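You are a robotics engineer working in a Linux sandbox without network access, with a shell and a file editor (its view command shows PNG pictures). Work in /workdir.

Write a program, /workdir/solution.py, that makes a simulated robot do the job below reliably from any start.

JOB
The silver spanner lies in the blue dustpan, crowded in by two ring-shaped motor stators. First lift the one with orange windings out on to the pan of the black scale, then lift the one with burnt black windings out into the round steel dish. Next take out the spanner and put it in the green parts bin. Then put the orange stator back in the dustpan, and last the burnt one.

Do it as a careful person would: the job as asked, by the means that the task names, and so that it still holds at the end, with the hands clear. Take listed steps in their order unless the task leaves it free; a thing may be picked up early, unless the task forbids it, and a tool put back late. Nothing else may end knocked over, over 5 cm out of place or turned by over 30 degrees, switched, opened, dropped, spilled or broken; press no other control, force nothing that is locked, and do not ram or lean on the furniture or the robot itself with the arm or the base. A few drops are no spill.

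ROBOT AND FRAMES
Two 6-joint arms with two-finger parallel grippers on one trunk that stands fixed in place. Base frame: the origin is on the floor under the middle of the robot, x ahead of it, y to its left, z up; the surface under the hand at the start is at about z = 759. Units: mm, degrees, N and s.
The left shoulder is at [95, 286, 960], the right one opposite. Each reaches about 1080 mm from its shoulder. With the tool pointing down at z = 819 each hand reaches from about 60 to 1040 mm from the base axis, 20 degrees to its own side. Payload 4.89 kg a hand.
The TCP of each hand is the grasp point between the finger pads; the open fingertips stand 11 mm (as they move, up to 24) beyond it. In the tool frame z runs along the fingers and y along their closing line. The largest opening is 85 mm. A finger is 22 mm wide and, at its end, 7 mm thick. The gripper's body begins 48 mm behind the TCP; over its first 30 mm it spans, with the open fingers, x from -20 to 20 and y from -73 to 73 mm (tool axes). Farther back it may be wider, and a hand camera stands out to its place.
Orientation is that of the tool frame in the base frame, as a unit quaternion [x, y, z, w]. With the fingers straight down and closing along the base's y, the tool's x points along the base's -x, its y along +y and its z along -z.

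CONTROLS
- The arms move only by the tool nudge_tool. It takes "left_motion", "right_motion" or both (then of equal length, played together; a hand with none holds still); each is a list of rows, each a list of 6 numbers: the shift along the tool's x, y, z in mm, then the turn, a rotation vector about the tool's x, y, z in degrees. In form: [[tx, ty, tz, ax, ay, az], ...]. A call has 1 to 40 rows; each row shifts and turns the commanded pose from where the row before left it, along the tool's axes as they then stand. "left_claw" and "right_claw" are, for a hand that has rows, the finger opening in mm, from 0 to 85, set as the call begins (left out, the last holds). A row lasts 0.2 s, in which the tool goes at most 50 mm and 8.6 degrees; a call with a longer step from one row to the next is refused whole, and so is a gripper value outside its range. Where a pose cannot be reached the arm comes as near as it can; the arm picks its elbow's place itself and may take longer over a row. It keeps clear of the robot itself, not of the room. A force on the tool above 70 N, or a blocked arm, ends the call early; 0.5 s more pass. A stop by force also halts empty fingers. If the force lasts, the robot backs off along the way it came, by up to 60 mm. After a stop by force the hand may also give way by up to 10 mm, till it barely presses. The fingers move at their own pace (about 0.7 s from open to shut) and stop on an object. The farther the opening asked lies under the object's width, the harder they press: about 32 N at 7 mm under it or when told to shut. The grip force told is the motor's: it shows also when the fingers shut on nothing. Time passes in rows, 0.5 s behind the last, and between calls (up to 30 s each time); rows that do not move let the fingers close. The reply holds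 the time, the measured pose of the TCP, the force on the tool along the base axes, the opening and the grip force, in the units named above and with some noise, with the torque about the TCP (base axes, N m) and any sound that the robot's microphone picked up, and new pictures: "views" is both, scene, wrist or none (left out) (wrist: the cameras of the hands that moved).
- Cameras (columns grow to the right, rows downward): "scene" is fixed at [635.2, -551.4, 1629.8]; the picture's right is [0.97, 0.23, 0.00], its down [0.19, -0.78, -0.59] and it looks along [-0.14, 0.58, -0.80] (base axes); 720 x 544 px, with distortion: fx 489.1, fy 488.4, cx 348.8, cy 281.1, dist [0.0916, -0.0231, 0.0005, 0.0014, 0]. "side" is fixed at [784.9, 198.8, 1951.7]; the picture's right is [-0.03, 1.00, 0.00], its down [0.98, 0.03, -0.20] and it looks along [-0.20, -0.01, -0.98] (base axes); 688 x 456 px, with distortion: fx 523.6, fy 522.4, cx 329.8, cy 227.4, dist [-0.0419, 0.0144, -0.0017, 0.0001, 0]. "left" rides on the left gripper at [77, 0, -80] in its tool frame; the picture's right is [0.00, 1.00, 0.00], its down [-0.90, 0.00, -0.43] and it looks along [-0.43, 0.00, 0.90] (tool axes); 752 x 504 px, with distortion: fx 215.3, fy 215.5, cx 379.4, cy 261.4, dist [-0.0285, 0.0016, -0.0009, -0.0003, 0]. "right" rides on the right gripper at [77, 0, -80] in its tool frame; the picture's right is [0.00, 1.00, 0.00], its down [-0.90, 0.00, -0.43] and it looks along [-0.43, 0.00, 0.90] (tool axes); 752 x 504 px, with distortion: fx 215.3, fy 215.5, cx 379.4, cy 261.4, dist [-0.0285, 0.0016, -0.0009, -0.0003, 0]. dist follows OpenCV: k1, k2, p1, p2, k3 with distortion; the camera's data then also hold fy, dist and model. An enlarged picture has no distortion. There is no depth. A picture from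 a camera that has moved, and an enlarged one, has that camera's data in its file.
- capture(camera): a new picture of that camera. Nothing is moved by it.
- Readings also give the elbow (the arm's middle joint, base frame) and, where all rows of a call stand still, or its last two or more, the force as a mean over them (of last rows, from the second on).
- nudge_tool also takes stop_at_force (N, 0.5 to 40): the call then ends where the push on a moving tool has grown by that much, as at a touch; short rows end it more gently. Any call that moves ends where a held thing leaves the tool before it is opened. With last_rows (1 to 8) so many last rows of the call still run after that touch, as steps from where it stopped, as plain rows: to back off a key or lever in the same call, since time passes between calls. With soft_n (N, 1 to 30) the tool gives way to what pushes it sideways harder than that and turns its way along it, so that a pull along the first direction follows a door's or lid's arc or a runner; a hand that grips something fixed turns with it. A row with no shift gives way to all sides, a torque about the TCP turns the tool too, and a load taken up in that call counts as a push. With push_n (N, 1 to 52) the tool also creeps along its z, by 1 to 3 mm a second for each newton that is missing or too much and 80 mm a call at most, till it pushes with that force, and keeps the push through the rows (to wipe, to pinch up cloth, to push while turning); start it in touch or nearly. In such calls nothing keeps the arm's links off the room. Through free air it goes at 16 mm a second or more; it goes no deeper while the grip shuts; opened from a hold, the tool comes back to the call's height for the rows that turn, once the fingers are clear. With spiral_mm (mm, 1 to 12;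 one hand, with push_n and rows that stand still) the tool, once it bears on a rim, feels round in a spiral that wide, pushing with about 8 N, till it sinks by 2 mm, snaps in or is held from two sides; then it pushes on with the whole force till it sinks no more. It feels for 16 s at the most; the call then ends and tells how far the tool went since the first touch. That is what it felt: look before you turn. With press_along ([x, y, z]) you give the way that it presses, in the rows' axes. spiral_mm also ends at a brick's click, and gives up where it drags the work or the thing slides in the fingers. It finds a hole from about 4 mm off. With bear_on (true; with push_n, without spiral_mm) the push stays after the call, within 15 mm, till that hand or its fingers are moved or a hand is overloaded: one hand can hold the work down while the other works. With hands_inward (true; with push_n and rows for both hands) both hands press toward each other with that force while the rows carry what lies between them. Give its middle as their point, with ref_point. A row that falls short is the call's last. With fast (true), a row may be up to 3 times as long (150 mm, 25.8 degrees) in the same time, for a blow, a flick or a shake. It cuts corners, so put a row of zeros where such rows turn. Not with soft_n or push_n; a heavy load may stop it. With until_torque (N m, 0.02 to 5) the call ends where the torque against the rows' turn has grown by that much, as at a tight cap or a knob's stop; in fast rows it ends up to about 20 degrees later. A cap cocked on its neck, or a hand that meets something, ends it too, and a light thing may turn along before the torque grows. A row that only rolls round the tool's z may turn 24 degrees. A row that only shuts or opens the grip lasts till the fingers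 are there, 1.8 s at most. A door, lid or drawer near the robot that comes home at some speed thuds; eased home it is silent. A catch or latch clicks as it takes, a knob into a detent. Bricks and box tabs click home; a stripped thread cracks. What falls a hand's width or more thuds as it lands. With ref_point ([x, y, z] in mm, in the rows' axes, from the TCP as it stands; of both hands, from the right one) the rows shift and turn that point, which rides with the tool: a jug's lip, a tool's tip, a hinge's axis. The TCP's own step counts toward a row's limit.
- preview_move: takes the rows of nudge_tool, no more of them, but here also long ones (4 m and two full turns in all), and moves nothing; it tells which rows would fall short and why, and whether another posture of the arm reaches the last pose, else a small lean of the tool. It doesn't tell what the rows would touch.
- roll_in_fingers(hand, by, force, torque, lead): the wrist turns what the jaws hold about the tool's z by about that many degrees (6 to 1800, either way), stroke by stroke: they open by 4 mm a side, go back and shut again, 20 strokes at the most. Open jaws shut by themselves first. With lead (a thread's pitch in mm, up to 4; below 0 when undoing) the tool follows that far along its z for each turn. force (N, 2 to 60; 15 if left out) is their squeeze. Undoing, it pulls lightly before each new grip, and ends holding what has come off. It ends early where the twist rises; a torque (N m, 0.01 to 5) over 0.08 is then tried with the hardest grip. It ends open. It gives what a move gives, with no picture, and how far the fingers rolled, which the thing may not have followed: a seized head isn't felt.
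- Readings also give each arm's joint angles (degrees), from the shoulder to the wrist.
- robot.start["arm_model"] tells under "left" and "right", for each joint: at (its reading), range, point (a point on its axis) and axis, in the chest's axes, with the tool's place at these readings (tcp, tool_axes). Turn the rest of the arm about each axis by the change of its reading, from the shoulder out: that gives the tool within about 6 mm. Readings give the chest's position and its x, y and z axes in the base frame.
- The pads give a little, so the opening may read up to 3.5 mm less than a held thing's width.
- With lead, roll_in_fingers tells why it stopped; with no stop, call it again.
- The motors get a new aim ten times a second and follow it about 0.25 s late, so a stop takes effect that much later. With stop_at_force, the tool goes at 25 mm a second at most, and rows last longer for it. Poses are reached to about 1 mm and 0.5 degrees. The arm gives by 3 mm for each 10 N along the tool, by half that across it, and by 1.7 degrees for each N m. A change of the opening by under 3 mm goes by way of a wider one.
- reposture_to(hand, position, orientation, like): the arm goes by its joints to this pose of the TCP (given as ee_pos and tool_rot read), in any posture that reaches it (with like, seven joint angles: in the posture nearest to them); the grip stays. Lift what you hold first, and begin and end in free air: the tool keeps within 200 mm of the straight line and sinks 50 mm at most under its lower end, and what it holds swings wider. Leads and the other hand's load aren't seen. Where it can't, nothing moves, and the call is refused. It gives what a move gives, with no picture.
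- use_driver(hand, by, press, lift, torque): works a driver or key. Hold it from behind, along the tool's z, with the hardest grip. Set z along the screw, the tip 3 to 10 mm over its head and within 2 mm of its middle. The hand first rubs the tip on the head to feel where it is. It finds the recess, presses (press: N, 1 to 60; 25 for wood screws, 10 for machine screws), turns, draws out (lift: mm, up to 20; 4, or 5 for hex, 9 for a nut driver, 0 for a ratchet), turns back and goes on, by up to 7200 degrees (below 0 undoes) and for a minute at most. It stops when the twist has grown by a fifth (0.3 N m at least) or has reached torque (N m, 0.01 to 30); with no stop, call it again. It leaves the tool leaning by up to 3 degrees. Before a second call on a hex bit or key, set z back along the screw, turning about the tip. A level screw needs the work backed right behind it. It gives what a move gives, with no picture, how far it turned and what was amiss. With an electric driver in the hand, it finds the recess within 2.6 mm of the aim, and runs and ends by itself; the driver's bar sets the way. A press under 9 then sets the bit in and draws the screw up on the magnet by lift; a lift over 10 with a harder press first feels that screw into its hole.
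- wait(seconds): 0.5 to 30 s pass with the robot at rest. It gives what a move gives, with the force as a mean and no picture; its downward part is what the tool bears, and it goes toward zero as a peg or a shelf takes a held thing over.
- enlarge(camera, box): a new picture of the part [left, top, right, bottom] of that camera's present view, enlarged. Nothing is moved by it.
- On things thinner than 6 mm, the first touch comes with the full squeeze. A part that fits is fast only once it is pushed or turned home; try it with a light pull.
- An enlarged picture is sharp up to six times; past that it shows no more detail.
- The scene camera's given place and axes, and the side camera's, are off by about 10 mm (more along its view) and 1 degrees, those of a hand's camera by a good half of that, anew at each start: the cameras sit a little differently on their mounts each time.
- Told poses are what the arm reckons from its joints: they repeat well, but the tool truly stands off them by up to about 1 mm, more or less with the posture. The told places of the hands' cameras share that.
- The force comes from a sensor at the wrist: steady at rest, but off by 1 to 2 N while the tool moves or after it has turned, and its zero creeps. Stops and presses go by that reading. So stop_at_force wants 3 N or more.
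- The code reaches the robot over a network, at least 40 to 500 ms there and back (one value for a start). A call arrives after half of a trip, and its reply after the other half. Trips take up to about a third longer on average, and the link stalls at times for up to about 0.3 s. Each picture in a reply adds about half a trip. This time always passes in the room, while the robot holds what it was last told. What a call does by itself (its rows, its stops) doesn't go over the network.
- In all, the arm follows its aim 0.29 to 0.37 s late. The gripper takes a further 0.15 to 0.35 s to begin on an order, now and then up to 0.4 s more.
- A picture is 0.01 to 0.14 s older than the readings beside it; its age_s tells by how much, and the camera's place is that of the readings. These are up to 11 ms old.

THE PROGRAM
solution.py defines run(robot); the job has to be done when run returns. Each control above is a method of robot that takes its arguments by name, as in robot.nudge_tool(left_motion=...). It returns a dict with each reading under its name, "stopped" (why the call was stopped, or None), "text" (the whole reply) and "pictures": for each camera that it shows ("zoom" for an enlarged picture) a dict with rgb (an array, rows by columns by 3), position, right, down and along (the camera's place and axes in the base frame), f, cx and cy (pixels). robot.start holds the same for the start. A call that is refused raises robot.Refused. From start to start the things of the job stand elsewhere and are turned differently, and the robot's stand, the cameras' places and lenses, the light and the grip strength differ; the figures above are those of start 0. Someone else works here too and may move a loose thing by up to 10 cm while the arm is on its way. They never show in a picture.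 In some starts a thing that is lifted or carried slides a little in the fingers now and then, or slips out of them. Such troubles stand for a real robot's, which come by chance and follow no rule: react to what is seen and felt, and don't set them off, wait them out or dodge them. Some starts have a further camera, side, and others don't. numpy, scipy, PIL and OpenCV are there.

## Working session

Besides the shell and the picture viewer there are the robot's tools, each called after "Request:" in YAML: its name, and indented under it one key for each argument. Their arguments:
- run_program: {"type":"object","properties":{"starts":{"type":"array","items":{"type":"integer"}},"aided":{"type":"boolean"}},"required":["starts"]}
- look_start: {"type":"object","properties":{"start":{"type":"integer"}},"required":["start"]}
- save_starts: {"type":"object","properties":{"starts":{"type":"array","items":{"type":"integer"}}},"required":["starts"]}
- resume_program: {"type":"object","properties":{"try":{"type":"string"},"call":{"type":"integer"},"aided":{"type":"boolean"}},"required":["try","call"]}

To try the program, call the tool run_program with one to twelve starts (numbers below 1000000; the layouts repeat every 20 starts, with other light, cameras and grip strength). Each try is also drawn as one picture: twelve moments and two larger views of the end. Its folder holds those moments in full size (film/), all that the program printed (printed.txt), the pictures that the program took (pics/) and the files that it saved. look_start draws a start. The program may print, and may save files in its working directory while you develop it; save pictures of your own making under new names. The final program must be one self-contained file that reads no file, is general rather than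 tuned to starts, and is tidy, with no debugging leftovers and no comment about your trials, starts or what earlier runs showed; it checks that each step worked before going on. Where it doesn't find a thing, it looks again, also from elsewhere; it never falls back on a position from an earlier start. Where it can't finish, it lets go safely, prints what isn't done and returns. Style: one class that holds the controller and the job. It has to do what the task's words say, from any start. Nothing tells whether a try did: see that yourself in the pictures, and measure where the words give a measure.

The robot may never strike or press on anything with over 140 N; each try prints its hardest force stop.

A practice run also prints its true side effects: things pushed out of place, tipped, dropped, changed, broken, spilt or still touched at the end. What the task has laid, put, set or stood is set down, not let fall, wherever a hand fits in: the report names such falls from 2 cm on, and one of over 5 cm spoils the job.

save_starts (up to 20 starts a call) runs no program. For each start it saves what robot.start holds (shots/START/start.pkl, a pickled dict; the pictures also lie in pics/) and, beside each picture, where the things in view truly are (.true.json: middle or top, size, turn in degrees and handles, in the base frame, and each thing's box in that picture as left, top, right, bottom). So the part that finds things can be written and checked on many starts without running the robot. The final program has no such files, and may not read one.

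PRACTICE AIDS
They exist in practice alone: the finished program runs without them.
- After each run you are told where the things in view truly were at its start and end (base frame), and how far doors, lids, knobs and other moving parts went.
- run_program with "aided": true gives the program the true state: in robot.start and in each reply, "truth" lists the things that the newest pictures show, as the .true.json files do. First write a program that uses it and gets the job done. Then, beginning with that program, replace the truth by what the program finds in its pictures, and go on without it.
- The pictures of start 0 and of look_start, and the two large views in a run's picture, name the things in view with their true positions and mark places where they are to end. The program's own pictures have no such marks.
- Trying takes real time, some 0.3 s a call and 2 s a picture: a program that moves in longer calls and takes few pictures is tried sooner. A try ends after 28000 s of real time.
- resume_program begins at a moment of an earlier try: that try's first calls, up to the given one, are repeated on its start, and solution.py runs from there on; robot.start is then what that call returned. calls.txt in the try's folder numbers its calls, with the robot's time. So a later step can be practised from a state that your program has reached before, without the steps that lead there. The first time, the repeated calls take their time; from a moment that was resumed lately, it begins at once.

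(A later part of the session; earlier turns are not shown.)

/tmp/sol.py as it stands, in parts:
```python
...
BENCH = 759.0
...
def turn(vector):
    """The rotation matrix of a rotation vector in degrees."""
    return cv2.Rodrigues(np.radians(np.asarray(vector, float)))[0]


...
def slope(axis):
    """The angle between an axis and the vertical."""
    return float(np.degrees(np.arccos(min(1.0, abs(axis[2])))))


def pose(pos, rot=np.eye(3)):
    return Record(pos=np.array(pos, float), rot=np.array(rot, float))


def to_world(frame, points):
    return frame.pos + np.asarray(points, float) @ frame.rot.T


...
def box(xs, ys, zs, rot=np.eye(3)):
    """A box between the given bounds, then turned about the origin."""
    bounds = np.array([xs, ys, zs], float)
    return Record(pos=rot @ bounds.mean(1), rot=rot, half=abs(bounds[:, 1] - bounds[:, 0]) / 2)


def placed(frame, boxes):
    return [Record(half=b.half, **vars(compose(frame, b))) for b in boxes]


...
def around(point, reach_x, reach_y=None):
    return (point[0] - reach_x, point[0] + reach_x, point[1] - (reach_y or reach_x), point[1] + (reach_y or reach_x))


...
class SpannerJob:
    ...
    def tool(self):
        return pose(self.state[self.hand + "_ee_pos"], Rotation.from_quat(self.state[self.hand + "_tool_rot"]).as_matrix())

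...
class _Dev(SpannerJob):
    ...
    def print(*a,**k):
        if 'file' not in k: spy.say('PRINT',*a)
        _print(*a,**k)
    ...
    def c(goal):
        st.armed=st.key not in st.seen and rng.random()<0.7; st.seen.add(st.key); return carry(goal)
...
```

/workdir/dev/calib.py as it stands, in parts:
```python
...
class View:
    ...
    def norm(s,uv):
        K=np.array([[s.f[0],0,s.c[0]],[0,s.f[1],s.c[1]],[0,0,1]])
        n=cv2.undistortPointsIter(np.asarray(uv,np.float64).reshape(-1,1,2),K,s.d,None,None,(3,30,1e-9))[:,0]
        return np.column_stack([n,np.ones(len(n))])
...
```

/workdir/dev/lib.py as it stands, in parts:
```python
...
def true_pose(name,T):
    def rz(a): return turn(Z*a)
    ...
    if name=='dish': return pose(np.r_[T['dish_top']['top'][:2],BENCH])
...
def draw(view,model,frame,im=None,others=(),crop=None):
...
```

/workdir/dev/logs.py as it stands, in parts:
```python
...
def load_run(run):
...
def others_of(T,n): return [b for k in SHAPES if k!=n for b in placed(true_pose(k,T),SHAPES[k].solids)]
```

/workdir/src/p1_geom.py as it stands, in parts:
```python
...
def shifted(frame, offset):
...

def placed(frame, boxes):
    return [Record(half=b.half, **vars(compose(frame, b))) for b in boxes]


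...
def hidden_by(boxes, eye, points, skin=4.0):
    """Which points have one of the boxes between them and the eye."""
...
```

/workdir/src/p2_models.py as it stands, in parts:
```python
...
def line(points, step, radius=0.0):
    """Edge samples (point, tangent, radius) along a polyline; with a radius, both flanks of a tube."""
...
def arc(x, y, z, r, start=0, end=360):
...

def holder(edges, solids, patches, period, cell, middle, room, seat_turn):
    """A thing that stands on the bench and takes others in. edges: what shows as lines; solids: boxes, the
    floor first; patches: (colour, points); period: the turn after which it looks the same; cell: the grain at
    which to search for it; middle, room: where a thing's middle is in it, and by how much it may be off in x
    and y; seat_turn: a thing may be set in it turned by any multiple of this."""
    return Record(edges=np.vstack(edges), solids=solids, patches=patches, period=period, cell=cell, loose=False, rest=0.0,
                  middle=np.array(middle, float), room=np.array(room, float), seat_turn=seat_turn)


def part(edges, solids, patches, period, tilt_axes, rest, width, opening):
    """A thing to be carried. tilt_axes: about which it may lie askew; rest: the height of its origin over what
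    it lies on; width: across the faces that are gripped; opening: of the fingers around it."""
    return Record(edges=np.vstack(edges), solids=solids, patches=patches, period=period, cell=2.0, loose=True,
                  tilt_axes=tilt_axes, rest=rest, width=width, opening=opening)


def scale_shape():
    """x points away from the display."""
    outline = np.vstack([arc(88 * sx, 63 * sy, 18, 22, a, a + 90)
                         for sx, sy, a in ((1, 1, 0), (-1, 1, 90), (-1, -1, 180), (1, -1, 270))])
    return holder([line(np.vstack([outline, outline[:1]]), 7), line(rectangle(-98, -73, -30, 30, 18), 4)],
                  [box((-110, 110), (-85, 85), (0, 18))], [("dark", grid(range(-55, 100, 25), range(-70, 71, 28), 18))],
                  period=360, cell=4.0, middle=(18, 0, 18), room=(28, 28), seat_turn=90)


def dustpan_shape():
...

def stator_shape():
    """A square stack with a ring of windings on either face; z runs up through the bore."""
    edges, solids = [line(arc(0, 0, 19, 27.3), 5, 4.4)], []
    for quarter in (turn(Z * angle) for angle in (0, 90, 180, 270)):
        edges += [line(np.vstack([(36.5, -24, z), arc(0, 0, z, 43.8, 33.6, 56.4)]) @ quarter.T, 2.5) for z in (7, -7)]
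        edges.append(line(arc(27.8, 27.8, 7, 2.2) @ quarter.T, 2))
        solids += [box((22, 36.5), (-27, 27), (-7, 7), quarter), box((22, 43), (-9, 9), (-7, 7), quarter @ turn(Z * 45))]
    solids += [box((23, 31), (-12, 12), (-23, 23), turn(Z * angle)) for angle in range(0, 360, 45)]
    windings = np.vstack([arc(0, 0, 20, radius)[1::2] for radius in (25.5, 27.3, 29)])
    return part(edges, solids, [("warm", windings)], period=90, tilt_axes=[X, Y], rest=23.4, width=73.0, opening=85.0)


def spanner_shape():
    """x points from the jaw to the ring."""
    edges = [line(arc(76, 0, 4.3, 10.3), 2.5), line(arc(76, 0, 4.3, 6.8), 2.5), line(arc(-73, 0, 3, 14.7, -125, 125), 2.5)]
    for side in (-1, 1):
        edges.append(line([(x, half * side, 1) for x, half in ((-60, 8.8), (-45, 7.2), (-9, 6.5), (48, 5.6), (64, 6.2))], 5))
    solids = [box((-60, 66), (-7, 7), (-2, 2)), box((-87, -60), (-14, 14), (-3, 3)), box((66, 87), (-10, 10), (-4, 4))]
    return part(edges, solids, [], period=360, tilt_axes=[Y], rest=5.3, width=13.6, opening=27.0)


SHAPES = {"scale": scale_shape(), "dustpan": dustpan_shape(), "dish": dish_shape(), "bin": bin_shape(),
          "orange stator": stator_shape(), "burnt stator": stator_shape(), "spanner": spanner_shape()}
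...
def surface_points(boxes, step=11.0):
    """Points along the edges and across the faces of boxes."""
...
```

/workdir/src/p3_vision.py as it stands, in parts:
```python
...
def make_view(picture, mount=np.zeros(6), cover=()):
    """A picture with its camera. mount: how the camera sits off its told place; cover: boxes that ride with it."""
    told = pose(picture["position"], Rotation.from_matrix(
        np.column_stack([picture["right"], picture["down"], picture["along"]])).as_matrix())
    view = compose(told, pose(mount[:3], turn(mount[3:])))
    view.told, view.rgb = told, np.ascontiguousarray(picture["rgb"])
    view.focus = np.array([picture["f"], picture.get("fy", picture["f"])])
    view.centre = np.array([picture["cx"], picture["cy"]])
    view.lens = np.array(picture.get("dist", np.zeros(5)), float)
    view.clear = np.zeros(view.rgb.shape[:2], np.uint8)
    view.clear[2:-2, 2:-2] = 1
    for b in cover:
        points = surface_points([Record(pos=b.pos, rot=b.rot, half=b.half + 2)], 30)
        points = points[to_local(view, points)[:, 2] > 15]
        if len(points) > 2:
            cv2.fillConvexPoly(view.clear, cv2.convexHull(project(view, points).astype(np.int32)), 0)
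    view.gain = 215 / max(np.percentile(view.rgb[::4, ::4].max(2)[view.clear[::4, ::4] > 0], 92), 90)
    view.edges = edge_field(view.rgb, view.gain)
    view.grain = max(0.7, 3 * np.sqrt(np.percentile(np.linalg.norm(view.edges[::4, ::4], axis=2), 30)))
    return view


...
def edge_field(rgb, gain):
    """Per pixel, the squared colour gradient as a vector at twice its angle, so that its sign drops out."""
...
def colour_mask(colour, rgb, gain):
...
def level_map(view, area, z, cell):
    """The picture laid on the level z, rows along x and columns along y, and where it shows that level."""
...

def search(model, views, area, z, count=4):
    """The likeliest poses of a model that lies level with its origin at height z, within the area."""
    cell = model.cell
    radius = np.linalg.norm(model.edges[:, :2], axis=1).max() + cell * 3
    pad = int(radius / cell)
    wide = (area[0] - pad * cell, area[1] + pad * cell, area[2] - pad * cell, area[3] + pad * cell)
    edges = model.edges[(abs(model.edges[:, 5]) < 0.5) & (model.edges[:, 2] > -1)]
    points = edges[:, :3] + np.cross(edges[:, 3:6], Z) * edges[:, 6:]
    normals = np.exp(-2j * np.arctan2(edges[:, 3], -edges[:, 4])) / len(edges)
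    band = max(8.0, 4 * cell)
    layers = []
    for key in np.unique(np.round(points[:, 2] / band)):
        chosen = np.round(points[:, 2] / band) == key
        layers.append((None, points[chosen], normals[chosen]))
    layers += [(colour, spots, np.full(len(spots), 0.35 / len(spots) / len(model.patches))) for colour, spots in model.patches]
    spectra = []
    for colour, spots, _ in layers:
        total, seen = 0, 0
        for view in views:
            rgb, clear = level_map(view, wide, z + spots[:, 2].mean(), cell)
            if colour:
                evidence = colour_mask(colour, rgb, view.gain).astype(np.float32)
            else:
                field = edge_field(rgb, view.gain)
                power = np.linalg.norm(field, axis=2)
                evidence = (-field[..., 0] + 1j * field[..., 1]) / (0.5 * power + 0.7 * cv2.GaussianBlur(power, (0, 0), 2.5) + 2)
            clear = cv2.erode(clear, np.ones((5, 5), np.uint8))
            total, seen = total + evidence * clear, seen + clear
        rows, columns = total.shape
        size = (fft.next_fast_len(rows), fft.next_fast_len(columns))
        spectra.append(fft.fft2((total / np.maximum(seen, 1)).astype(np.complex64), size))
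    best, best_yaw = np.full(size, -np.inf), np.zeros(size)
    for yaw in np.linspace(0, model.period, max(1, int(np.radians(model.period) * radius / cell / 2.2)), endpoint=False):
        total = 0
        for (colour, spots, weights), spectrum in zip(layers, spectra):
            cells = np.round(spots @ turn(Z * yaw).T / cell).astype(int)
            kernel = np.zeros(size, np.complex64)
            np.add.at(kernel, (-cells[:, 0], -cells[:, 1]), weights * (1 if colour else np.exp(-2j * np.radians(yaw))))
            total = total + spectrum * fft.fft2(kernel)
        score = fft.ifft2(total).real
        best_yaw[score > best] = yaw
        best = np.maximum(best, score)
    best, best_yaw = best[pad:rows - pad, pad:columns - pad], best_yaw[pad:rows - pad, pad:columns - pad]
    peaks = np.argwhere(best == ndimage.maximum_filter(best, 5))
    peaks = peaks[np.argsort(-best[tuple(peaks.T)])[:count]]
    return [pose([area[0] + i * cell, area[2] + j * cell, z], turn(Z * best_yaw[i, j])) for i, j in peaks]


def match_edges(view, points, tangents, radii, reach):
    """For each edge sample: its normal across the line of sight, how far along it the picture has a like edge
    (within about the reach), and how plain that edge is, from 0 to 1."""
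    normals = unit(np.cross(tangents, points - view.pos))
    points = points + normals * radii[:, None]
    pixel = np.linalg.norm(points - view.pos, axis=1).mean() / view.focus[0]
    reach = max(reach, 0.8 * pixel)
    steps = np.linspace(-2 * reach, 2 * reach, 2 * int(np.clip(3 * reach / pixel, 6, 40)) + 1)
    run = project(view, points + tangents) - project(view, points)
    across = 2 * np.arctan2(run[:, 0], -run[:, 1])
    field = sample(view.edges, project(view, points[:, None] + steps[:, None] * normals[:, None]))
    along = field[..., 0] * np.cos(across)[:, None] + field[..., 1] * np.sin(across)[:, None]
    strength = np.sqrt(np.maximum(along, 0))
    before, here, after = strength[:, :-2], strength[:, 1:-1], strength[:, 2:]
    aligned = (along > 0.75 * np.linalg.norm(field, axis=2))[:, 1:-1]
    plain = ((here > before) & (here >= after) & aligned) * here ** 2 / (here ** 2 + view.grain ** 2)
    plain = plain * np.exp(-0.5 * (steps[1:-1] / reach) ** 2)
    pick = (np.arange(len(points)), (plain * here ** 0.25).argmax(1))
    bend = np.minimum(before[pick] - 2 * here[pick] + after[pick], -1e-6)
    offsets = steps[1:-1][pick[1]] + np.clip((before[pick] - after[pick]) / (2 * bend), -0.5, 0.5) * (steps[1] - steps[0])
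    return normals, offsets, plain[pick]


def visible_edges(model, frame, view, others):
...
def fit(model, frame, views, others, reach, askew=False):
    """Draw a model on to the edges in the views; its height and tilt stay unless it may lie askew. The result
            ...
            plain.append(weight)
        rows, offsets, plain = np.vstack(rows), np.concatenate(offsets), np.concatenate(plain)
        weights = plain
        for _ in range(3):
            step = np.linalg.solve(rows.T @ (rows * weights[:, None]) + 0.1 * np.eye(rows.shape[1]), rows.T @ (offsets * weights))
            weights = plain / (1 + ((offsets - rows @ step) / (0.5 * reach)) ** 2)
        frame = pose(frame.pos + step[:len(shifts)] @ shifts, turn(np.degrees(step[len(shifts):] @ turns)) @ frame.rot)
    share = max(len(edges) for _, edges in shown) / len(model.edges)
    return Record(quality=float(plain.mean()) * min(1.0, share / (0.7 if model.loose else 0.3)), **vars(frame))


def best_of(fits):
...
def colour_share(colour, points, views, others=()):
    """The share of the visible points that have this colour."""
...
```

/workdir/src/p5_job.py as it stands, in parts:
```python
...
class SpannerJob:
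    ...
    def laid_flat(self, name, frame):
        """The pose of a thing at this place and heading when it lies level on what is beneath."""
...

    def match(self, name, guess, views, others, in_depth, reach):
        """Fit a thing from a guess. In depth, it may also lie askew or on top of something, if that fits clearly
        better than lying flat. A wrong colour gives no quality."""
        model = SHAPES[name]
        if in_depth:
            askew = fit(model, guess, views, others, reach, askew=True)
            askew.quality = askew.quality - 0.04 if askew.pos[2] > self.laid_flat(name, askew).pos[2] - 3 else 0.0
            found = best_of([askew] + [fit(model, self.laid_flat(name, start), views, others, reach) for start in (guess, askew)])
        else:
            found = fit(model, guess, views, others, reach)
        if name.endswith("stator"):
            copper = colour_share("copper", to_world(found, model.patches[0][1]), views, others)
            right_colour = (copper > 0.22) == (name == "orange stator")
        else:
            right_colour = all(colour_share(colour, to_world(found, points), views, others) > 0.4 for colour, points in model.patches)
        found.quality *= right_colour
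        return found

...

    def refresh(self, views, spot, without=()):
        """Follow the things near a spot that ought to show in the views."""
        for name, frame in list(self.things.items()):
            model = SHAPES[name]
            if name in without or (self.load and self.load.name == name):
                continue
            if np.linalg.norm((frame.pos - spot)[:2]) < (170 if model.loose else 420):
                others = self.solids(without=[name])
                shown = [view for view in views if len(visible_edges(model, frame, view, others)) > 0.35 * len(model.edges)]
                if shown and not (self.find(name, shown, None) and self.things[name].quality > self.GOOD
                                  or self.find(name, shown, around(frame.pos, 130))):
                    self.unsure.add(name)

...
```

```bash
cd /workdir; cp -r src /tmp/src_v1; python - <<'E'
p='src/p2_models.py'; s=open(p).read()
a=s.index('def holder('); b=s.index('def scale_shape')
s=s[:a]+'''def holder(edges, solids, patches, period, cell, middle, room, seat_turn):
    """A thing that stands on the bench and takes others in. edges: what shows as lines; solids: boxes, the
    floor first; patches: (colour, points); period: the turn after which it looks the same; cell: the grain at
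    which to search for it; middle, room: where a thing's middle is in it, and by how much it may be off in x
    and y; seat_turn: a thing may be set in it turned by any multiple of this."""
    return Record(edges=np.vstack(edges), solids=solids, patches=patches, period=period, cell=cell, loose=False, rest=0.0,
                  in_view=0.3, middle=np.array(middle, float), room=np.array(room, float), seat_turn=seat_turn)


def part(edges, solids, patches, period, in_view, tilt_axes, rest, width):
    """A thing to be carried. in_view: the share of its edges that a good view shows; tilt_axes: about which it
    may lie askew; rest: the height of its origin over what it lies on; width: across the faces that are gripped."""
    return Record(edges=np.vstack(edges), solids=solids, patches=patches, period=period, cell=2.0, loose=True, rest=rest,
                  in_view=in_view, tilt_axes=tilt_axes, width=width)


def from_above(model, rot, period):
    """What a search sees of a part that is turned by rot: its upper edges and colours."""
    edges = np.column_stack([model.edges[:, :3] @ rot.T, model.edges[:, 3:6] @ rot.T, model.edges[:, 6]])
    patches = [(colour, points @ rot.T) for colour, points in model.patches]
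    return Record(edges=edges[edges[:, 2] > 0], patches=[(colour, points[points[:, 2] > 15]) for colour, points in patches],
                  period=period, cell=model.cell)


'''+s[b:]
a=s.index('def stator_shape'); b=s.index('def spanner_shape')
s=s[:a]+'''def stator_shape():
    """A square stack with a ring of windings on either face; z runs through the bore."""
    edges, solids = [line(arc(0, 0, z, 27.3), 5, 4.4) for z in (19, -19)], []
    for quarter in (turn(Z * angle) for angle in (0, 90, 180, 270)):
        for z in (7, -7):
            edges += [line(np.vstack([(36.5, -24, z), arc(0, 0, z, 43.8, 33.6, 56.4)]) @ quarter.T, 2.5),
                      line(arc(27.8, 27.8, z, 2.2) @ quarter.T, 2)]
        solids += [box((22, 36.5), (-27, 27), (-7, 7), quarter), box((22, 43), (-9, 9), (-7, 7), quarter @ turn(Z * 45))]
    solids += [box((23, 31), (-12, 12), (-23, 23), turn(Z * angle)) for angle in range(0, 360, 45)]
    windings = np.vstack([arc(0, 0, z, radius)[1::2] for z in (20, -20) for radius in (25.5, 27.3, 29)])
    return part(edges, solids, [("warm", windings)], period=90, in_view=0.45, tilt_axes=[X, Y], rest=23.4, width=73.0)


'''+s[b:]
s=s.replace("period=360, tilt_axes=[Y], rest=5.3, width=13.6, opening=27.0)","period=360, in_view=0.7, tilt_axes=[Y], rest=5.3, width=13.6)")
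open(p,'w').write(s)
p='src/p3_vision.py'; s=open(p).read()
s=s.replace("share / (0.7 if model.loose else 0.3))","share / model.in_view)")
s=s.replace("edges = model.edges[(abs(model.edges[:, 5]) < 0.5) & (model.edges[:, 2] > -1)]","edges = model.edges[abs(model.edges[:, 5]) < 0.5]")
open(p,'w').write(s)
E
cat > /tmp/t17.py <<'E'
import sys; sys.path.insert(0,'dev')
from logs import *
ims=[]
for run,n,key in(('010_start120','burnt stator','burnt stator'),('010_start121','orange stator','rewound stator'),('010_start139','burnt stator','burnt stator')):
    A=load_run(run); m=SHAPES[n]
    D=[d for d in A if d.kind=='enlarge' and 60<d.T[key]['tilt']<120 and np.linalg.norm((np.array(d.T[key]['centre'])-d.tool.pos)[:2])<130][:2]
    V=[make_view(*d.args) for d in D]; c=np.array(D[0].T[key]['centre']); o=others_of(D[0].T,n)
    t0=time.time(); st=from_above(m,turn(X*90),180)
    G=[g for v in V for g in search(st,[v],around(c+[20,-15,0],110),BENCH+36.5)]
    print([np.round(g.pos-c)[:2].tolist() for g in G],time.time()-t0)
    F=[fit(m,pose(g.pos,g.rot@turn(X*a)),V,o,6,True) for g in G for a in(90,73,107)]
    print(sorted([(round(f.quality,2),int(np.linalg.norm(f.pos-c)),int(slope(f.rot[:,2]))) for f in F])[::-1][:12],time.time()-t0)
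    f=best_of(F); print(f.pos-c, colour_share('copper',to_world(f,m.patches[0][1]),V,o+placed(f,m.solids)),[len(visible_edges(m,f,v,o))/len(m.edges) for v in V])
    ims.append(np.hstack([draw(v,m,f,others=o) for v in V]))
cv2.imwrite('view/a.png',np.vstack(ims))
E
python /tmp/t17.py
```

```text
[[98.0, -7.0], [100.0, -125.0], [120.0, -21.0], [122.0, -7.0], [98.0, 13.0], [50.0, -37.0], [70.0, -37.0], [120.0, -15.0]] 0.11697053909301758
[(0.44, 140, 70), (0.41, 108, 64), (0.4, 94, 88), (0.38, 137, 69), (0.36, 107, 75), (0.36, 65, 84), (0.35, 121, 76), (0.34, 126, 76), (0.33, 80, 73), (0.33, 60, 73), (0.29, 117, 63), (0.27, 57, 74)] 1.8369488716125488
[  83.59 -108.62   31.56] 0.0 [0.525, 0.495]
[[-12.0, -39.0], [-8.0, -9.0], [-16.0, 5.0], [4.0, 5.0], [-10.0, 29.0], [-2.0, -9.0], [-8.0, -3.0], [10.0, 29.0]] 0.1518111228942871
[(0.64, 0, 73), (0.49, 4, 73), (0.44, 12, 69), (0.41, 15, 73), (0.41, 8, 73), (0.38, 6, 73), (0.35, 41, 83), (0.33, 6, 85), (0.32, 12, 86), (0.31, 5, 89), (0.3, 13, 70), (0.3, 9, 68)] 2.380798816680908
[0.34 0.77 0.09] 0.7530864197530864 [0.5225, 0.56]
[[-2.0, -3.0], [-6.0, -9.0], [46.0, 37.0], [-38.0, -23.0], [0.0, -1.0], [44.0, 3.0], [40.0, -13.0], [40.0, -7.0]] 0.15108394622802734
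[(0.64, 1, 89), (0.64, 1, 89), (0.41, 3, 71), (0.4, 3, 70), (0.36, 50, 76), (0.36, 9, 86), (0.35, 49, 75), (0.35, 4, 74), (0.34, 40, 80), (0.33, 5, 75), (0.32, 5, 74), (0.31, 45, 66)] 2.3161141872406006
[ 1.31  0.21 -0.11] 0.0 [0.53, 0.56]
```

View /workdir/view/a.png

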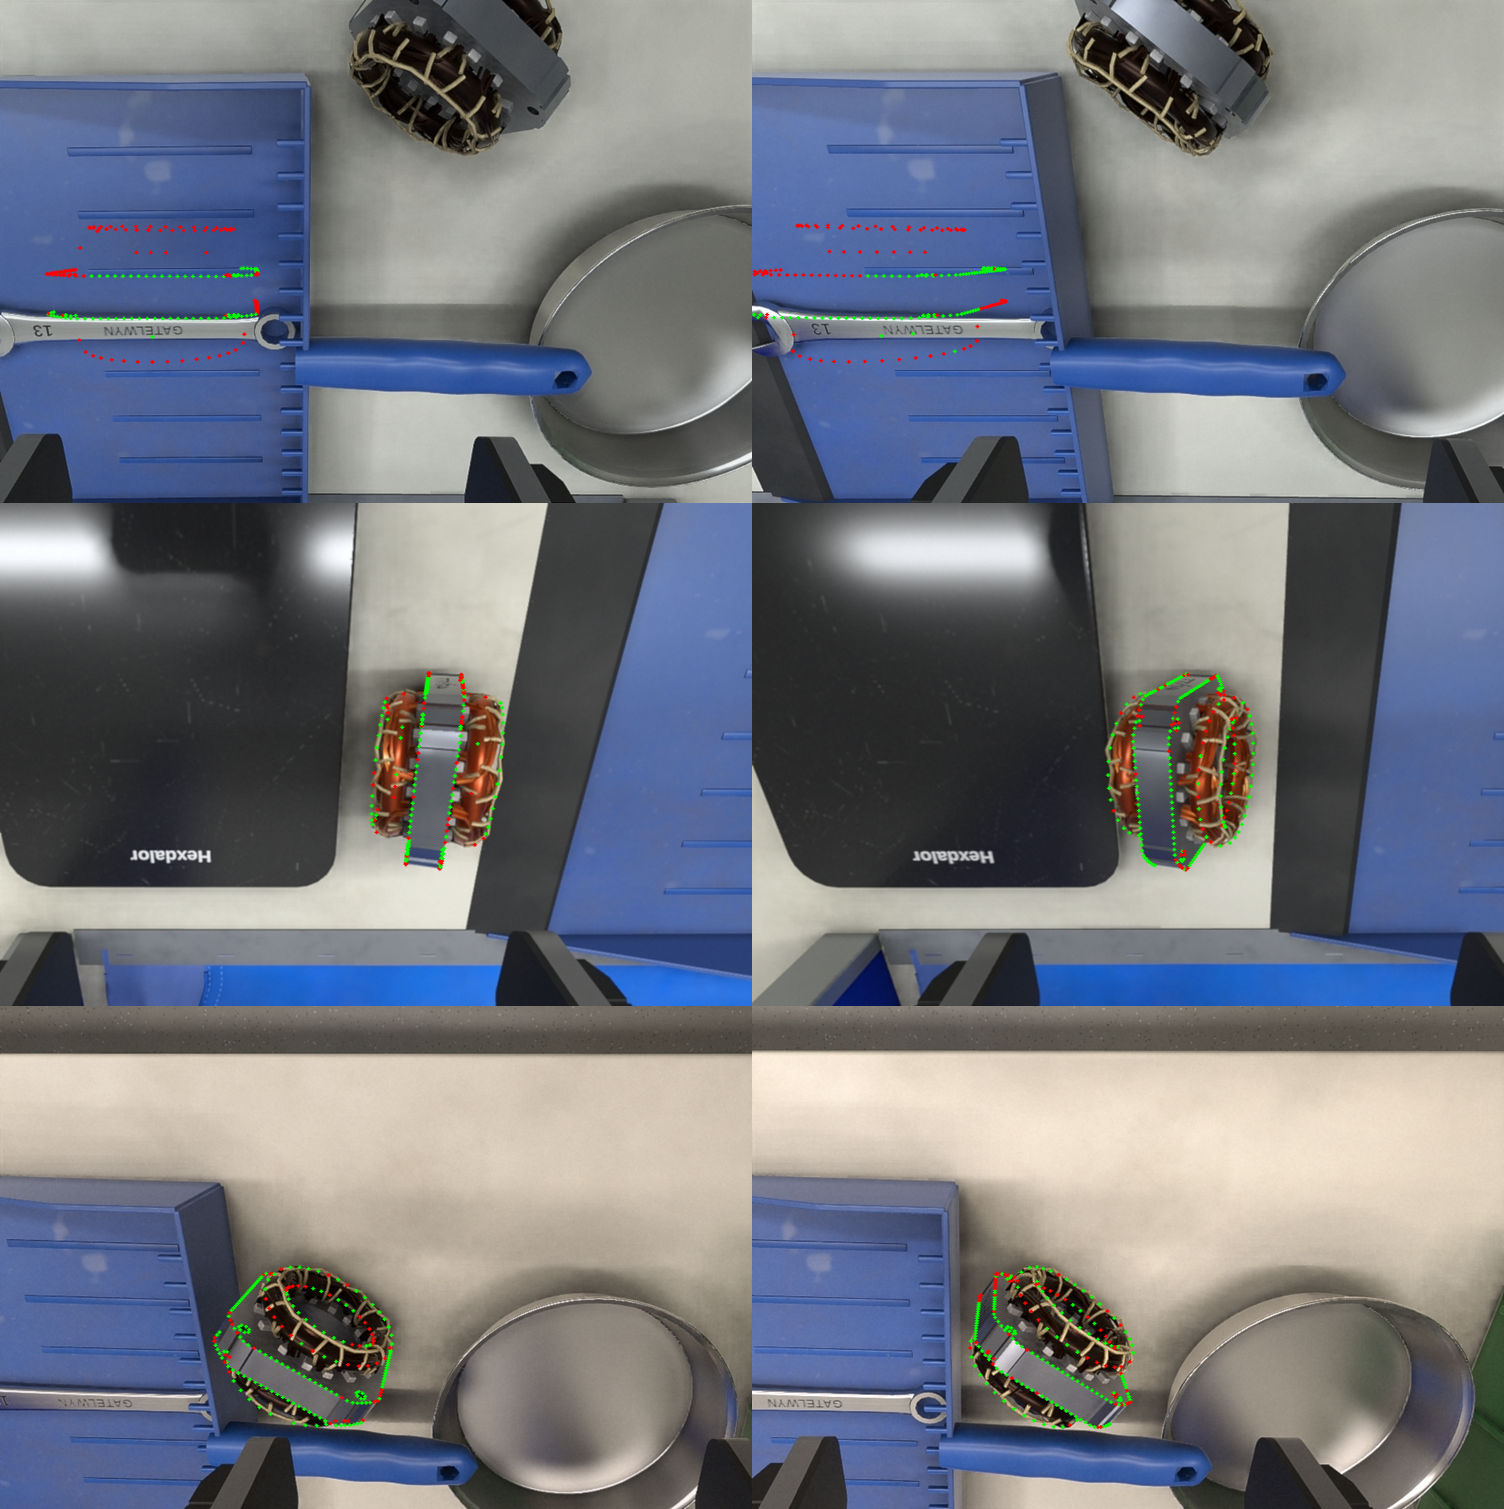

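```bash
cd /workdir; python - <<'E'
p='src/p2_models.py'; s=open(p).read()
a=s.index('def holder('); b=s.index('def scale_shape')
s=s[:a]+'''def holder(edges, solids, patches, period, cell, middle, room, seat_turn):
    """A thing that stands on the bench and takes others in. edges: what shows as lines; solids: boxes, the
    floor first; patches: (colour, points); period: the turn after which it looks the same; cell: the grain at
    which to search for it; middle, room: where a thing's middle is in it, and by how much it may be off in x
    and y; seat_turn: a thing may be set in it turned by any multiple of this."""
    stance = Record(edges=np.vstack(edges), patches=patches, rot=np.eye(3), height=0.0, period=period, cell=cell)
    return Record(edges=stance.edges, solids=solids, patches=patches, period=period, stances=[stance], loose=False, rest=0.0,
                  in_view=0.3, middle=np.array(middle, float), room=np.array(room, float), seat_turn=seat_turn)


def part(edges, solids, patches, stances, in_view, tilt_axes, rest, width):
    """A thing to be carried. stances: ways it may lie, the flat one first, as (rotation, height over the bench,
    period); in_view: the share of its edges that a good view shows; tilt_axes: about which it may lie askew;
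    rest: the height of its origin over what it lies flat on; width: across the faces that are gripped."""
    edges, grown = np.vstack(edges), [enlarged(b, 2) for b in solids]

    def from_above(rot, height, period):
        def upper(points):
            return ~hidden_by(grown, rot[2] * 1000, points, skin=8)
        shown = edges[upper(edges[:, :3])]
        return Record(edges=np.column_stack([shown[:, :3] @ rot.T, shown[:, 3:6] @ rot.T, shown[:, 6]]),
                      patches=[(colour, points[upper(points)] @ rot.T) for colour, points in patches],
                      rot=rot, height=height, period=period, cell=2.0)

    return Record(edges=edges, solids=solids, patches=patches, period=stances[0][2], loose=True, rest=rest, width=width,
                  stances=[from_above(*stance) for stance in stances], in_view=in_view, tilt_axes=tilt_axes)


'''+s[b:]
s=s.replace('''    return part(edges, solids, [("warm", windings)], period=90, in_view=0.45,''','''    stances = [(np.eye(3), 30, 90), (np.eye(3), 65, 90), (turn(X * 73), 40, 360), (turn(X * 90), 40, 180)]
    stances += [(turn(X * tilt) @ turn(Z * spin), 45, 360) for tilt in (22, 45) for spin in (0, 45)]
    return part(edges, solids, [("warm", windings)], stances, in_view=0.45,''')
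s=s.replace('''    return part(edges, solids, [], period=360, in_view=0.7,''','''    stances = [(turn(Y * tilt), height, 360) for tilt, height in
               ((0, 12), (0, 45), (0, 70), (15, 28), (-15, 28), (20, 55), (-20, 55), (40, 65), (-40, 65))]
    return part(edges, solids, [], stances, in_view=0.7,''')
open(p,'w').write(s)

p='src/p1_geom.py'; s=open(p).read()
s=s.replace('''def placed(frame, boxes):''','''def enlarged(b, margin):
    return Record(pos=b.pos, rot=b.rot, half=b.half + margin)


def placed(frame, boxes):''')
open(p,'w').write(s)

p='src/p3_vision.py'; s=open(p).read()
s=s.replace("surface_points([Record(pos=b.pos, rot=b.rot, half=b.half + 2)], 30)","surface_points([enlarged(b, 2)], 30)")
a=s.index('def search('); b=s.index('    wide = (area[0]')
s=s[:a]+'''def search(stance, view, area, count):
    """The likeliest poses of a thing in a stance within the area, from one view."""
    cell, z = stance.cell, BENCH + stance.height
    radius = np.linalg.norm(stance.edges[:, :2], axis=1).max() + cell * 3
    pad = int(radius / cell)
'''+s[b:]
a=s.index('    edges = model.edges[abs(model.edges[:, 5])'); b=s.index('def match_edges')
body=s[a:b].replace('model.','stance.')
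i=body.index('        total, seen = 0, 0'); j=body.index('    best, best_yaw = np.full')
body=body[:i]+'''        rgb, clear = level_map(view, wide, z + spots[:, 2].mean(), cell)
        if colour:
            evidence = colour_mask(colour, rgb, view.gain)
        else:
            field = edge_field(rgb, view.gain)
            power = np.linalg.norm(field, axis=2)
            evidence = (-field[..., 0] + 1j * field[..., 1]) / (0.5 * power + 0.7 * cv2.GaussianBlur(power, (0, 0), 2.5) + 2)
        rows, columns = evidence.shape
        size = (fft.next_fast_len(rows), fft.next_fast_len(columns))
        spectra.append(fft.fft2((evidence * cv2.erode(clear, np.ones((5, 5), np.uint8))).astype(np.complex64), size))
'''+body[j:]
body=body.replace("turn(Z * best_yaw[i, j])) for","turn(Z * best_yaw[i, j]) @ stance.rot) for")
s=s[:a]+body+s[b:]
open(p,'w').write(s)

p='src/p5_job.py'; s=open(p).read()
a=s.index('    def match(self'); b=s.index('    def refresh')
s=s[:a]+'''    def match(self, name, guess, views, others, reach, askew):
        """Fit a thing from a guess. Lying askew has to fit clearly better than lying flat. A wrong colour,
        or lying below the ground, gives no quality."""
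        model = SHAPES[name]
        found = fit(model, guess, views, others, reach, askew)
        if askew:
            found.quality = found.quality - 0.04 if found.pos[2] > self.laid_flat(name, found).pos[2] - 3 else 0.0
        for colour, points in model.patches:
            points, cover = to_world(found, points), others + placed(found, model.solids if model.loose else [])
            found.quality *= colour_share(colour, points, views, cover) > 0.4
            if name.endswith("stator"):
                found.quality *= (colour_share("copper", points, views, cover) > 0.22) == (name == "orange stator")
        return found

    def flat_guesses(self, name, views, area):
        """Where in the area a thing may be lying flat, each on whatever stands there."""
        for view in views:
            for guess in search(SHAPES[name].stances[0], view, area, count=4):
                sight = guess.pos - view.pos
                yield pose(view.pos + sight * (self.laid_flat(name, guess).pos[2] - view.pos[2]) / sight[2], guess.rot)

    def find(self, name, views, area, in_depth=False):
        """Find a thing in the views: where it was last seen, anywhere in the area, and, in depth, lying askew
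        or on top of something. True if it was found; then its pose is brought up to date."""
        model, others = SHAPES[name], self.solids(without=[name])

        def improved(best, guesses, askew=False, reach=6 if model.loose else 10):
            return best_of([best] + [self.match(name, guess, views, others, reach, askew) for guess in guesses])

        last = [self.things[name]] if name in self.things else []
        guesses = list(self.flat_guesses(name, views, area)) if area else []
        best = improved(Record(quality=0.0), guesses + [self.laid_flat(name, frame) if in_depth else frame for frame in last])
        if in_depth:
            best = improved(best, last + ([best] if best.quality else []), askew=True)
            if best.quality < self.GOOD:
                guesses += [guess for stance in model.stances[1:] for view in views for guess in search(stance, view, area, count=3)]
                best = improved(best, guesses, askew=True)
        if best.quality and model.loose:
            nearby = [shifted(best, 2.5 * way) for way in (X, -X, Y, -Y)]
            best = improved(best, nearby, askew=in_depth, reach=2.5)
            if in_depth:
                best = improved(best, [self.laid_flat(name, frame) for frame in nearby], reach=2.5)
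        if best.quality < self.FAIR:
            return False
        self.things[name] = best
        return True

'''+s[b:]
s=s.replace("len(visible_edges(model, frame, view, others)) > 0.35 * len(model.edges)]","len(visible_edges(model, frame, view, others)) > model.in_view * len(model.edges)]")
open(p,'w').write(s)
E
cat > /tmp/t18.py <<'E'
import sys,os; sys.path.insert(0,'dev')
from logs import *
KEY={'orange stator':'rewound stator'}
class R: start={}
class J(SpannerJob):
    def match(s,*a): f=super().match(*a); s.q.append(f); return f
for run in sys.argv[1:]:
    A=load_run(run); done=set()
    D=[(A[k-1],A[k]) for k in range(len(A)) if A[k].kind=='enlarge' and A[k].width>80]
    for (wa,a),(wb,b) in zip(D,D[1:]):
        if b.i-a.i!=3 or np.linalg.norm(a.tool.pos-b.tool.pos)<85 or abs(a.tool.pos[2]-b.tool.pos[2])>3: continue
        mid=(a.tool.pos+b.tool.pos)/2+[10,0,0]
        for n in('orange stator','burnt stator','spanner'):
            t=a.T[KEY.get(n,n)]; c=np.array(t['centre']); key=(n,tuple(np.round(c/5)))
            if np.linalg.norm((c-mid)[:2])>(45 if t['tilt']<3 else 130) or (key in done and t['tilt']<3) or (key,tuple(np.round(mid/40))) in done: continue
            if n=='spanner' and a.T['burnt stator']['centre'][2]<790 : continue
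            done.add(key); done.add((key,tuple(np.round(mid/40)))); out=f'{run[-3:]} {a.i} {n[:6]} z{c[2]:.0f} t{t["tilt"]} off {np.linalg.norm((c-mid)[:2]):.0f}'
            for V,ar in(([make_view(*a.args),make_view(*b.args)],around(mid,110)),([make_view(*wa.args),make_view(*wb.args)],around(mid,200,260))):
                j=J(R); j.q=[]; j.things={k:true_pose(k,a.T) for k in SHAPES if k!=n}
                t0=time.time(); ok=j.find(n,V,ar,True); f=best_of(j.q)
                riv=max([x.quality for x in j.q if np.linalg.norm(x.pos-c)>15],default=0)
                out+=f' | {ok:d} q {f.quality:.2f} riv {riv:.2f} e {np.linalg.norm(f.pos-c):.1f} t {slope(f.rot[:,2]):.0f} {time.time()-t0:.1f}s'
            print(out,flush=True)
E
(python /tmp/t18.py 010_start120 010_start121 010_start123 010_start124 > /tmp/o1 2>&1 & python /tmp/t18.py 010_start126 010_start129 010_start133 010_start139 > /tmp/o2 2>&1; wait); cat /tmp/o1 /tmp/o2
```

```text
120 30 orange z786 t0 off 0 | 1 q 0.73 riv 0.00 e 0.6 t 0 1.1s | 1 q 0.59 riv 0.31 e 3.0 t 0 9.8s
120 49 orange z800 t0 off 23 | 1 q 0.68 riv 0.00 e 0.8 t 0 1.6s | 1 q 0.53 riv 0.35 e 1.3 t 0 11.4s
120 68 orange z800 t0 off 1 | 1 q 0.72 riv 0.00 e 0.7 t 0 1.1s | 1 q 0.63 riv 0.00 e 0.6 t 0 1.1s
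120 79 burnt  z786 t0 off 0 | 1 q 0.64 riv 0.00 e 2.5 t 0 1.2s | 0 q 0.00 riv 0.00 e 1.9 t 0 10.9s
120 98 burnt  z796 t107 off 88 | 0 q 0.00 riv 0.00 e 74.4 t 0 8.8s | 0 q 0.00 riv 0.00 e 15.7 t 0 12.5s
120 113 burnt  z796 t107 off 110 | 0 q 0.00 riv 0.00 e 13.7 t 0 8.9s | 0 q 0.00 riv 0.00 e 13.7 t 0 12.6s
120 116 spanne z768 t1 off 11 | 1 q 0.81 riv 0.50 e 2.1 t 0 1.0s | 1 q 0.67 riv 0.43 e 1.8 t 0 1.6s
120 128 burnt  z796 t107 off 113 | 0 q 0.00 riv 0.00 e 184.4 t 0 8.4s | 1 q 0.51 riv 0.00 e 1.9 t 73 13.8s
120 137 burnt  z796 t107 off 115 | 0 q 0.00 riv 0.00 e 134.7 t 0 8.2s | 0 q 0.00 riv 0.00 e 191.8 t 0 13.5s
121 30 orange z786 t0 off 2 | 1 q 0.73 riv 0.00 e 1.5 t 0 1.8s | 1 q 0.63 riv 0.00 e 1.0 t 0 2.0s
121 49 orange z800 t0 off 0 | 1 q 0.72 riv 0.00 e 1.7 t 0 1.4s | 1 q 0.64 riv 0.00 e 1.3 t 0 1.5s
121 60 burnt  z786 t0 off 1 | 1 q 0.66 riv 0.00 e 1.1 t 0 1.5s | 1 q 0.62 riv 0.32 e 1.3 t 0 13.0s
121 79 burnt  z796 t0 off 1 | 1 q 0.69 riv 0.00 e 0.7 t 0 1.7s | 1 q 0.50 riv 0.28 e 1.0 t 0 13.0s
121 93 spanne z768 t1 off 3 | 1 q 0.80 riv 0.49 e 1.2 t 0 1.0s | 1 q 0.63 riv 0.42 e 1.8 t 0 1.1s
121 116 spanne z793 t19 off 119 | 1 q 0.81 riv 0.45 e 1.2 t 19 6.6s | 1 q 0.53 riv 0.53 e 267.5 t 41 13.3s
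121 119 spanne z793 t19 off 27 | 1 q 0.79 riv 0.52 e 0.7 t 19 7.1s | 1 q 0.61 riv 0.57 e 0.9 t 19 12.9s
121 138 spanne z767 t1 off 2 | 1 q 0.80 riv 0.35 e 2.2 t 0 0.7s | 1 q 0.71 riv 0.20 e 1.9 t 0 1.1s
121 168 orange z796 t73 off 24 | 1 q 0.62 riv 0.28 e 0.9 t 74 6.9s | 1 q 0.47 riv 0.24 e 0.4 t 74 9.3s
121 186 orange z796 t73 off 127 | 0 q 0.31 riv 0.27 e 14.3 t 0 7.2s | 1 q 0.48 riv 0.20 e 0.8 t 73 9.3s
121 195 orange z796 t73 off 98 | 1 q 0.61 riv 0.31 e 0.9 t 74 6.7s | 1 q 0.47 riv 0.28 e 0.7 t 74 9.1s
121 198 orange z796 t73 off 78 | 1 q 0.64 riv 0.37 e 0.9 t 73 6.8s | 0 q 0.40 riv 0.25 e 0.9 t 74 9.1s
121 204 orange z796 t73 off 129 | 0 q 0.32 riv 0.32 e 18.0 t 0 6.9s | 0 q 0.28 riv 0.25 e 3.6 t 51 9.2s
121 251 orange z796 t73 off 23 | 0 q 0.29 riv 0.00 e 14.0 t 14 6.3s | 1 q 0.55 riv 0.26 e 1.4 t 74 9.3s
123 30 orange z786 t0 off 15 | 1 q 0.76 riv 0.00 e 1.7 t 0 1.1s | 1 q 0.70 riv 0.00 e 1.1 t 0 1.2s
123 49 orange z787 t9 off 15 | 1 q 0.68 riv 0.00 e 1.0 t 9 1.4s | 1 q 0.58 riv 0.28 e 0.7 t 8 9.4s
123 68 orange z800 t0 off 0 | 1 q 0.73 riv 0.00 e 0.7 t 0 1.4s | 1 q 0.65 riv 0.00 e 0.7 t 0 1.1s
123 79 burnt  z786 t0 off 1 | 1 q 0.67 riv 0.00 e 1.1 t 0 1.2s | 0 q 0.00 riv 0.00 e 1.3 t 0 9.6s
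123 98 burnt  z782 t0 off 34 | 1 q 0.69 riv 0.00 e 0.9 t 0 1.1s | 1 q 0.53 riv 0.00 e 1.6 t 0 9.3s
124 30 orange z786 t1 off 2 | 1 q 0.72 riv 0.00 e 1.1 t 0 1.1s | 1 q 0.64 riv 0.00 e 1.0 t 0 1.1s
124 49 orange z787 t1 off 28 | 1 q 0.73 riv 0.00 e 1.8 t 0 1.2s | 1 q 0.65 riv 0.00 e 1.8 t 0 1.1s
124 68 orange z800 t0 off 0 | 1 q 0.73 riv 0.00 e 1.1 t 0 1.2s | 1 q 0.64 riv 0.32 e 1.3 t 0 1.1s
124 79 burnt  z786 t1 off 2 | 1 q 0.65 riv 0.00 e 2.7 t 0 1.1s | 1 q 0.57 riv 0.00 e 3.1 t 0 8.9s
124 98 burnt  z801 t10 off 23 | 1 q 0.64 riv 0.32 e 2.4 t 10 7.0s | 1 q 0.50 riv 0.17 e 2.9 t 10 9.0s
124 117 burnt  z796 t0 off 3 | 1 q 0.62 riv 0.00 e 2.9 t 0 1.1s | 1 q 0.46 riv 0.22 e 3.5 t 0 9.2s
124 128 spanne z768 t1 off 3 | 1 q 0.78 riv 0.48 e 1.1 t 0 1.2s | 1 q 0.61 riv 0.51 e 1.8 t 0 17.1s
124 149 spanne z792 t18 off 78 | 1 q 0.78 riv 0.52 e 2.9 t 18 8.8s | 1 q 0.52 riv 0.38 e 3.2 t 17 17.7s
124 156 spanne z792 t18 off 2 | 1 q 0.79 riv 0.61 e 0.9 t 19 10.1s | 1 q 0.51 riv 0.39 e 0.8 t 18 14.3s
124 176 spanne z767 t1 off 2 | 1 q 0.73 riv 0.34 e 2.8 t 0 0.8s | 1 q 0.62 riv 0.38 e 2.8 t 0 14.3s
124 206 orange z800 t0 off 17 | 1 q 0.71 riv 0.00 e 1.4 t 0 1.3s | 1 q 0.66 riv 0.18 e 1.7 t 0 1.5s
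124 270 burnt  z786 t1 off 1 | 1 q 0.67 riv 0.00 e 2.8 t 0 1.6s | 1 q 0.57 riv 0.00 e 3.1 t 0 10.8s
126 31 orange z786 t0 off 1 | 1 q 0.71 riv 0.00 e 0.6 t 0 1.6s | 1 q 0.62 riv 0.32 e 0.9 t 0 9.4s
126 70 orange z800 t0 off 1 | 1 q 0.73 riv 0.00 e 1.1 t 0 1.2s | 1 q 0.65 riv 0.00 e 1.6 t 0 1.2s
126 81 burnt  z786 t0 off 1 | 1 q 0.65 riv 0.00 e 0.7 t 0 1.2s | 1 q 0.61 riv 0.00 e 1.1 t 0 9.0s
126 100 burnt  z796 t0 off 1 | 1 q 0.63 riv 0.00 e 0.8 t 0 1.2s | 1 q 0.46 riv 0.28 e 0.8 t 0 12.0s
126 110 spanne z768 t1 off 2 | 1 q 0.77 riv 0.47 e 1.0 t 0 0.8s | 1 q 0.66 riv 0.41 e 1.2 t 0 1.5s
126 130 spanne z763 t1 off 26 | 1 q 0.80 riv 0.52 e 1.7 t 0 0.8s | 1 q 0.60 riv 0.44 e 2.1 t 0 17.4s
126 150 spanne z767 t1 off 1 | 1 q 0.79 riv 0.40 e 1.0 t 0 1.2s | 1 q 0.70 riv 0.32 e 1.8 t 0 1.3s
126 180 orange z786 t8 off 38 | 1 q 0.69 riv 0.00 e 1.6 t 9 1.7s | 1 q 0.57 riv 0.23 e 1.4 t 9 13.2s
126 200 orange z786 t0 off 1 | 1 q 0.70 riv 0.00 e 0.9 t 0 1.3s | 1 q 0.63 riv 0.00 e 1.3 t 0 1.2s
126 225 burnt  z786 t0 off 0 | 1 q 0.66 riv 0.00 e 0.6 t 0 1.6s | 1 q 0.62 riv 0.00 e 0.9 t 0 1.3s
129 31 orange z786 t0 off 1 | 1 q 0.73 riv 0.00 e 1.1 t 0 1.4s | 1 q 0.62 riv 0.00 e 0.9 t 0 1.4s
129 51 orange z800 t0 off 0 | 1 q 0.71 riv 0.00 e 0.8 t 0 1.2s | 1 q 0.60 riv 0.35 e 0.7 t 0 11.3s
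129 62 burnt  z786 t0 off 1 | 1 q 0.66 riv 0.00 e 1.1 t 0 1.7s | 1 q 0.55 riv 0.27 e 0.9 t 0 13.3s
129 81 burnt  z796 t0 off 1 | 1 q 0.66 riv 0.00 e 1.2 t 0 1.7s | 1 q 0.43 riv 0.25 e 1.1 t 0 12.8s
129 91 spanne z768 t1 off 1 | 1 q 0.77 riv 0.47 e 1.0 t 0 1.1s | 1 q 0.61 riv 0.52 e 0.7 t 0 18.0s
129 111 spanne z797 t21 off 33 | 1 q 0.79 riv 0.59 e 1.2 t 22 9.3s | 1 q 0.64 riv 0.64 e 170.2 t 39 15.9s
129 132 spanne z767 t1 off 2 | 1 q 0.71 riv 0.42 e 1.9 t 0 0.8s | 1 q 0.65 riv 0.65 e 177.4 t 40 14.7s
129 162 orange z784 t4 off 47 | 1 q 0.66 riv 0.00 e 1.1 t 5 1.3s | 1 q 0.58 riv 0.29 e 1.1 t 4 9.3s
129 168 orange z784 t4 off 1 | 1 q 0.65 riv 0.00 e 0.9 t 4 1.2s | 1 q 0.59 riv 0.33 e 0.9 t 4 10.4s
129 217 burnt  z782 t0 off 16 | 1 q 0.66 riv 0.00 e 1.1 t 0 1.1s | 1 q 0.55 riv 0.25 e 1.0 t 0 9.0s
133 31 orange z786 t0 off 1 | 1 q 0.72 riv 0.00 e 2.4 t 0 1.4s | 1 q 0.58 riv 0.33 e 1.9 t 0 9.7s
133 51 orange z782 t0 off 20 | 1 q 0.73 riv 0.00 e 1.4 t 0 1.2s | 1 q 0.67 riv 0.00 e 0.9 t 0 1.1s
133 70 orange z800 t0 off 0 | 1 q 0.72 riv 0.00 e 1.0 t 0 1.2s | 1 q 0.62 riv 0.00 e 0.6 t 0 9.2s
133 81 burnt  z786 t0 off 2 | 1 q 0.64 riv 0.00 e 2.3 t 0 1.2s | 1 q 0.54 riv 0.00 e 2.6 t 1 9.3s
133 100 burnt  z796 t0 off 0 | 1 q 0.65 riv 0.00 e 2.0 t 0 1.2s | 1 q 0.43 riv 0.00 e 1.5 t 0 10.3s
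133 110 spanne z768 t1 off 2 | 1 q 0.76 riv 0.50 e 2.0 t 0 0.9s | 1 q 0.63 riv 0.42 e 1.9 t 0 1.1s
133 130 spanne z767 t1 off 3 | 1 q 0.69 riv 0.41 e 2.6 t 0 0.8s | 1 q 0.56 riv 0.47 e 2.0 t 0 12.9s
133 160 orange z800 t0 off 22 | 1 q 0.70 riv 0.00 e 1.5 t 0 1.6s | 1 q 0.68 riv 0.00 e 1.1 t 0 1.1s
133 180 orange z786 t0 off 1 | 1 q 0.69 riv 0.00 e 2.7 t 0 1.1s | 1 q 0.61 riv 0.34 e 2.2 t 0 9.9s
133 205 burnt  z786 t0 off 0 | 1 q 0.67 riv 0.00 e 2.4 t 0 1.2s | 0 q 0.00 riv 0.00 e 99.3 t 0 9.1s
139 31 orange z786 t0 off 1 | 1 q 0.73 riv 0.00 e 1.8 t 0 1.2s | 1 q 0.63 riv 0.00 e 1.3 t 0 1.1s
139 61 orange z783 t2 off 17 | 1 q 0.67 riv 0.00 e 0.7 t 0 1.1s | 1 q 0.59 riv 0.24 e 0.7 t 0 10.7s
139 80 orange z800 t0 off 0 | 1 q 0.69 riv 0.00 e 0.7 t 0 1.5s | 1 q 0.63 riv 0.00 e 0.8 t 0 1.2s
139 91 burnt  z786 t0 off 1 | 1 q 0.65 riv 0.00 e 1.7 t 0 1.7s | 1 q 0.64 riv 0.00 e 1.3 t 0 1.6s
139 110 burnt  z796 t90 off 50 | 1 q 0.62 riv 0.24 e 1.3 t 89 7.6s | 1 q 0.46 riv 0.15 e 1.8 t 89 9.0s
139 131 burnt  z796 t90 off 67 | 0 q 0.42 riv 0.30 e 7.7 t 90 6.6s | 1 q 0.47 riv 0.19 e 1.7 t 89 9.0s
139 134 spanne z768 t1 off 11 | 1 q 0.77 riv 0.49 e 1.4 t 0 0.8s | 1 q 0.66 riv 0.40 e 1.1 t 0 1.1s
139 137 burnt  z796 t90 off 107 | 1 q 0.55 riv 0.29 e 2.5 t 88 6.7s | 1 q 0.47 riv 0.00 e 1.1 t 90 8.8s
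139 140 burnt  z796 t90 off 35 | 1 q 0.63 riv 0.25 e 1.7 t 90 6.8s | 1 q 0.42 riv 0.00 e 2.5 t 88 10.0s
139 143 burnt  z796 t90 off 124 | 1 q 0.67 riv 0.27 e 1.5 t 89 7.7s | 1 q 0.48 riv 0.11 e 2.0 t 88 10.3s
139 149 burnt  z796 t90 off 71 | 0 q 0.00 riv 0.00 e 160.5 t 0 7.5s | 0 q 0.33 riv 0.00 e 9.4 t 87 10.3s
139 195 burnt  z796 t90 off 6 | 0 q 0.34 riv 0.34 e 16.0 t 20 7.7s | 1 q 0.47 riv 0.15 e 1.2 t 89 10.0s
139 207 burnt  z796 t90 off 91 | 0 q 0.00 riv 0.00 e 112.4 t 0 6.2s | 1 q 0.44 riv 0.34 e 11.8 t 89 9.0s
```

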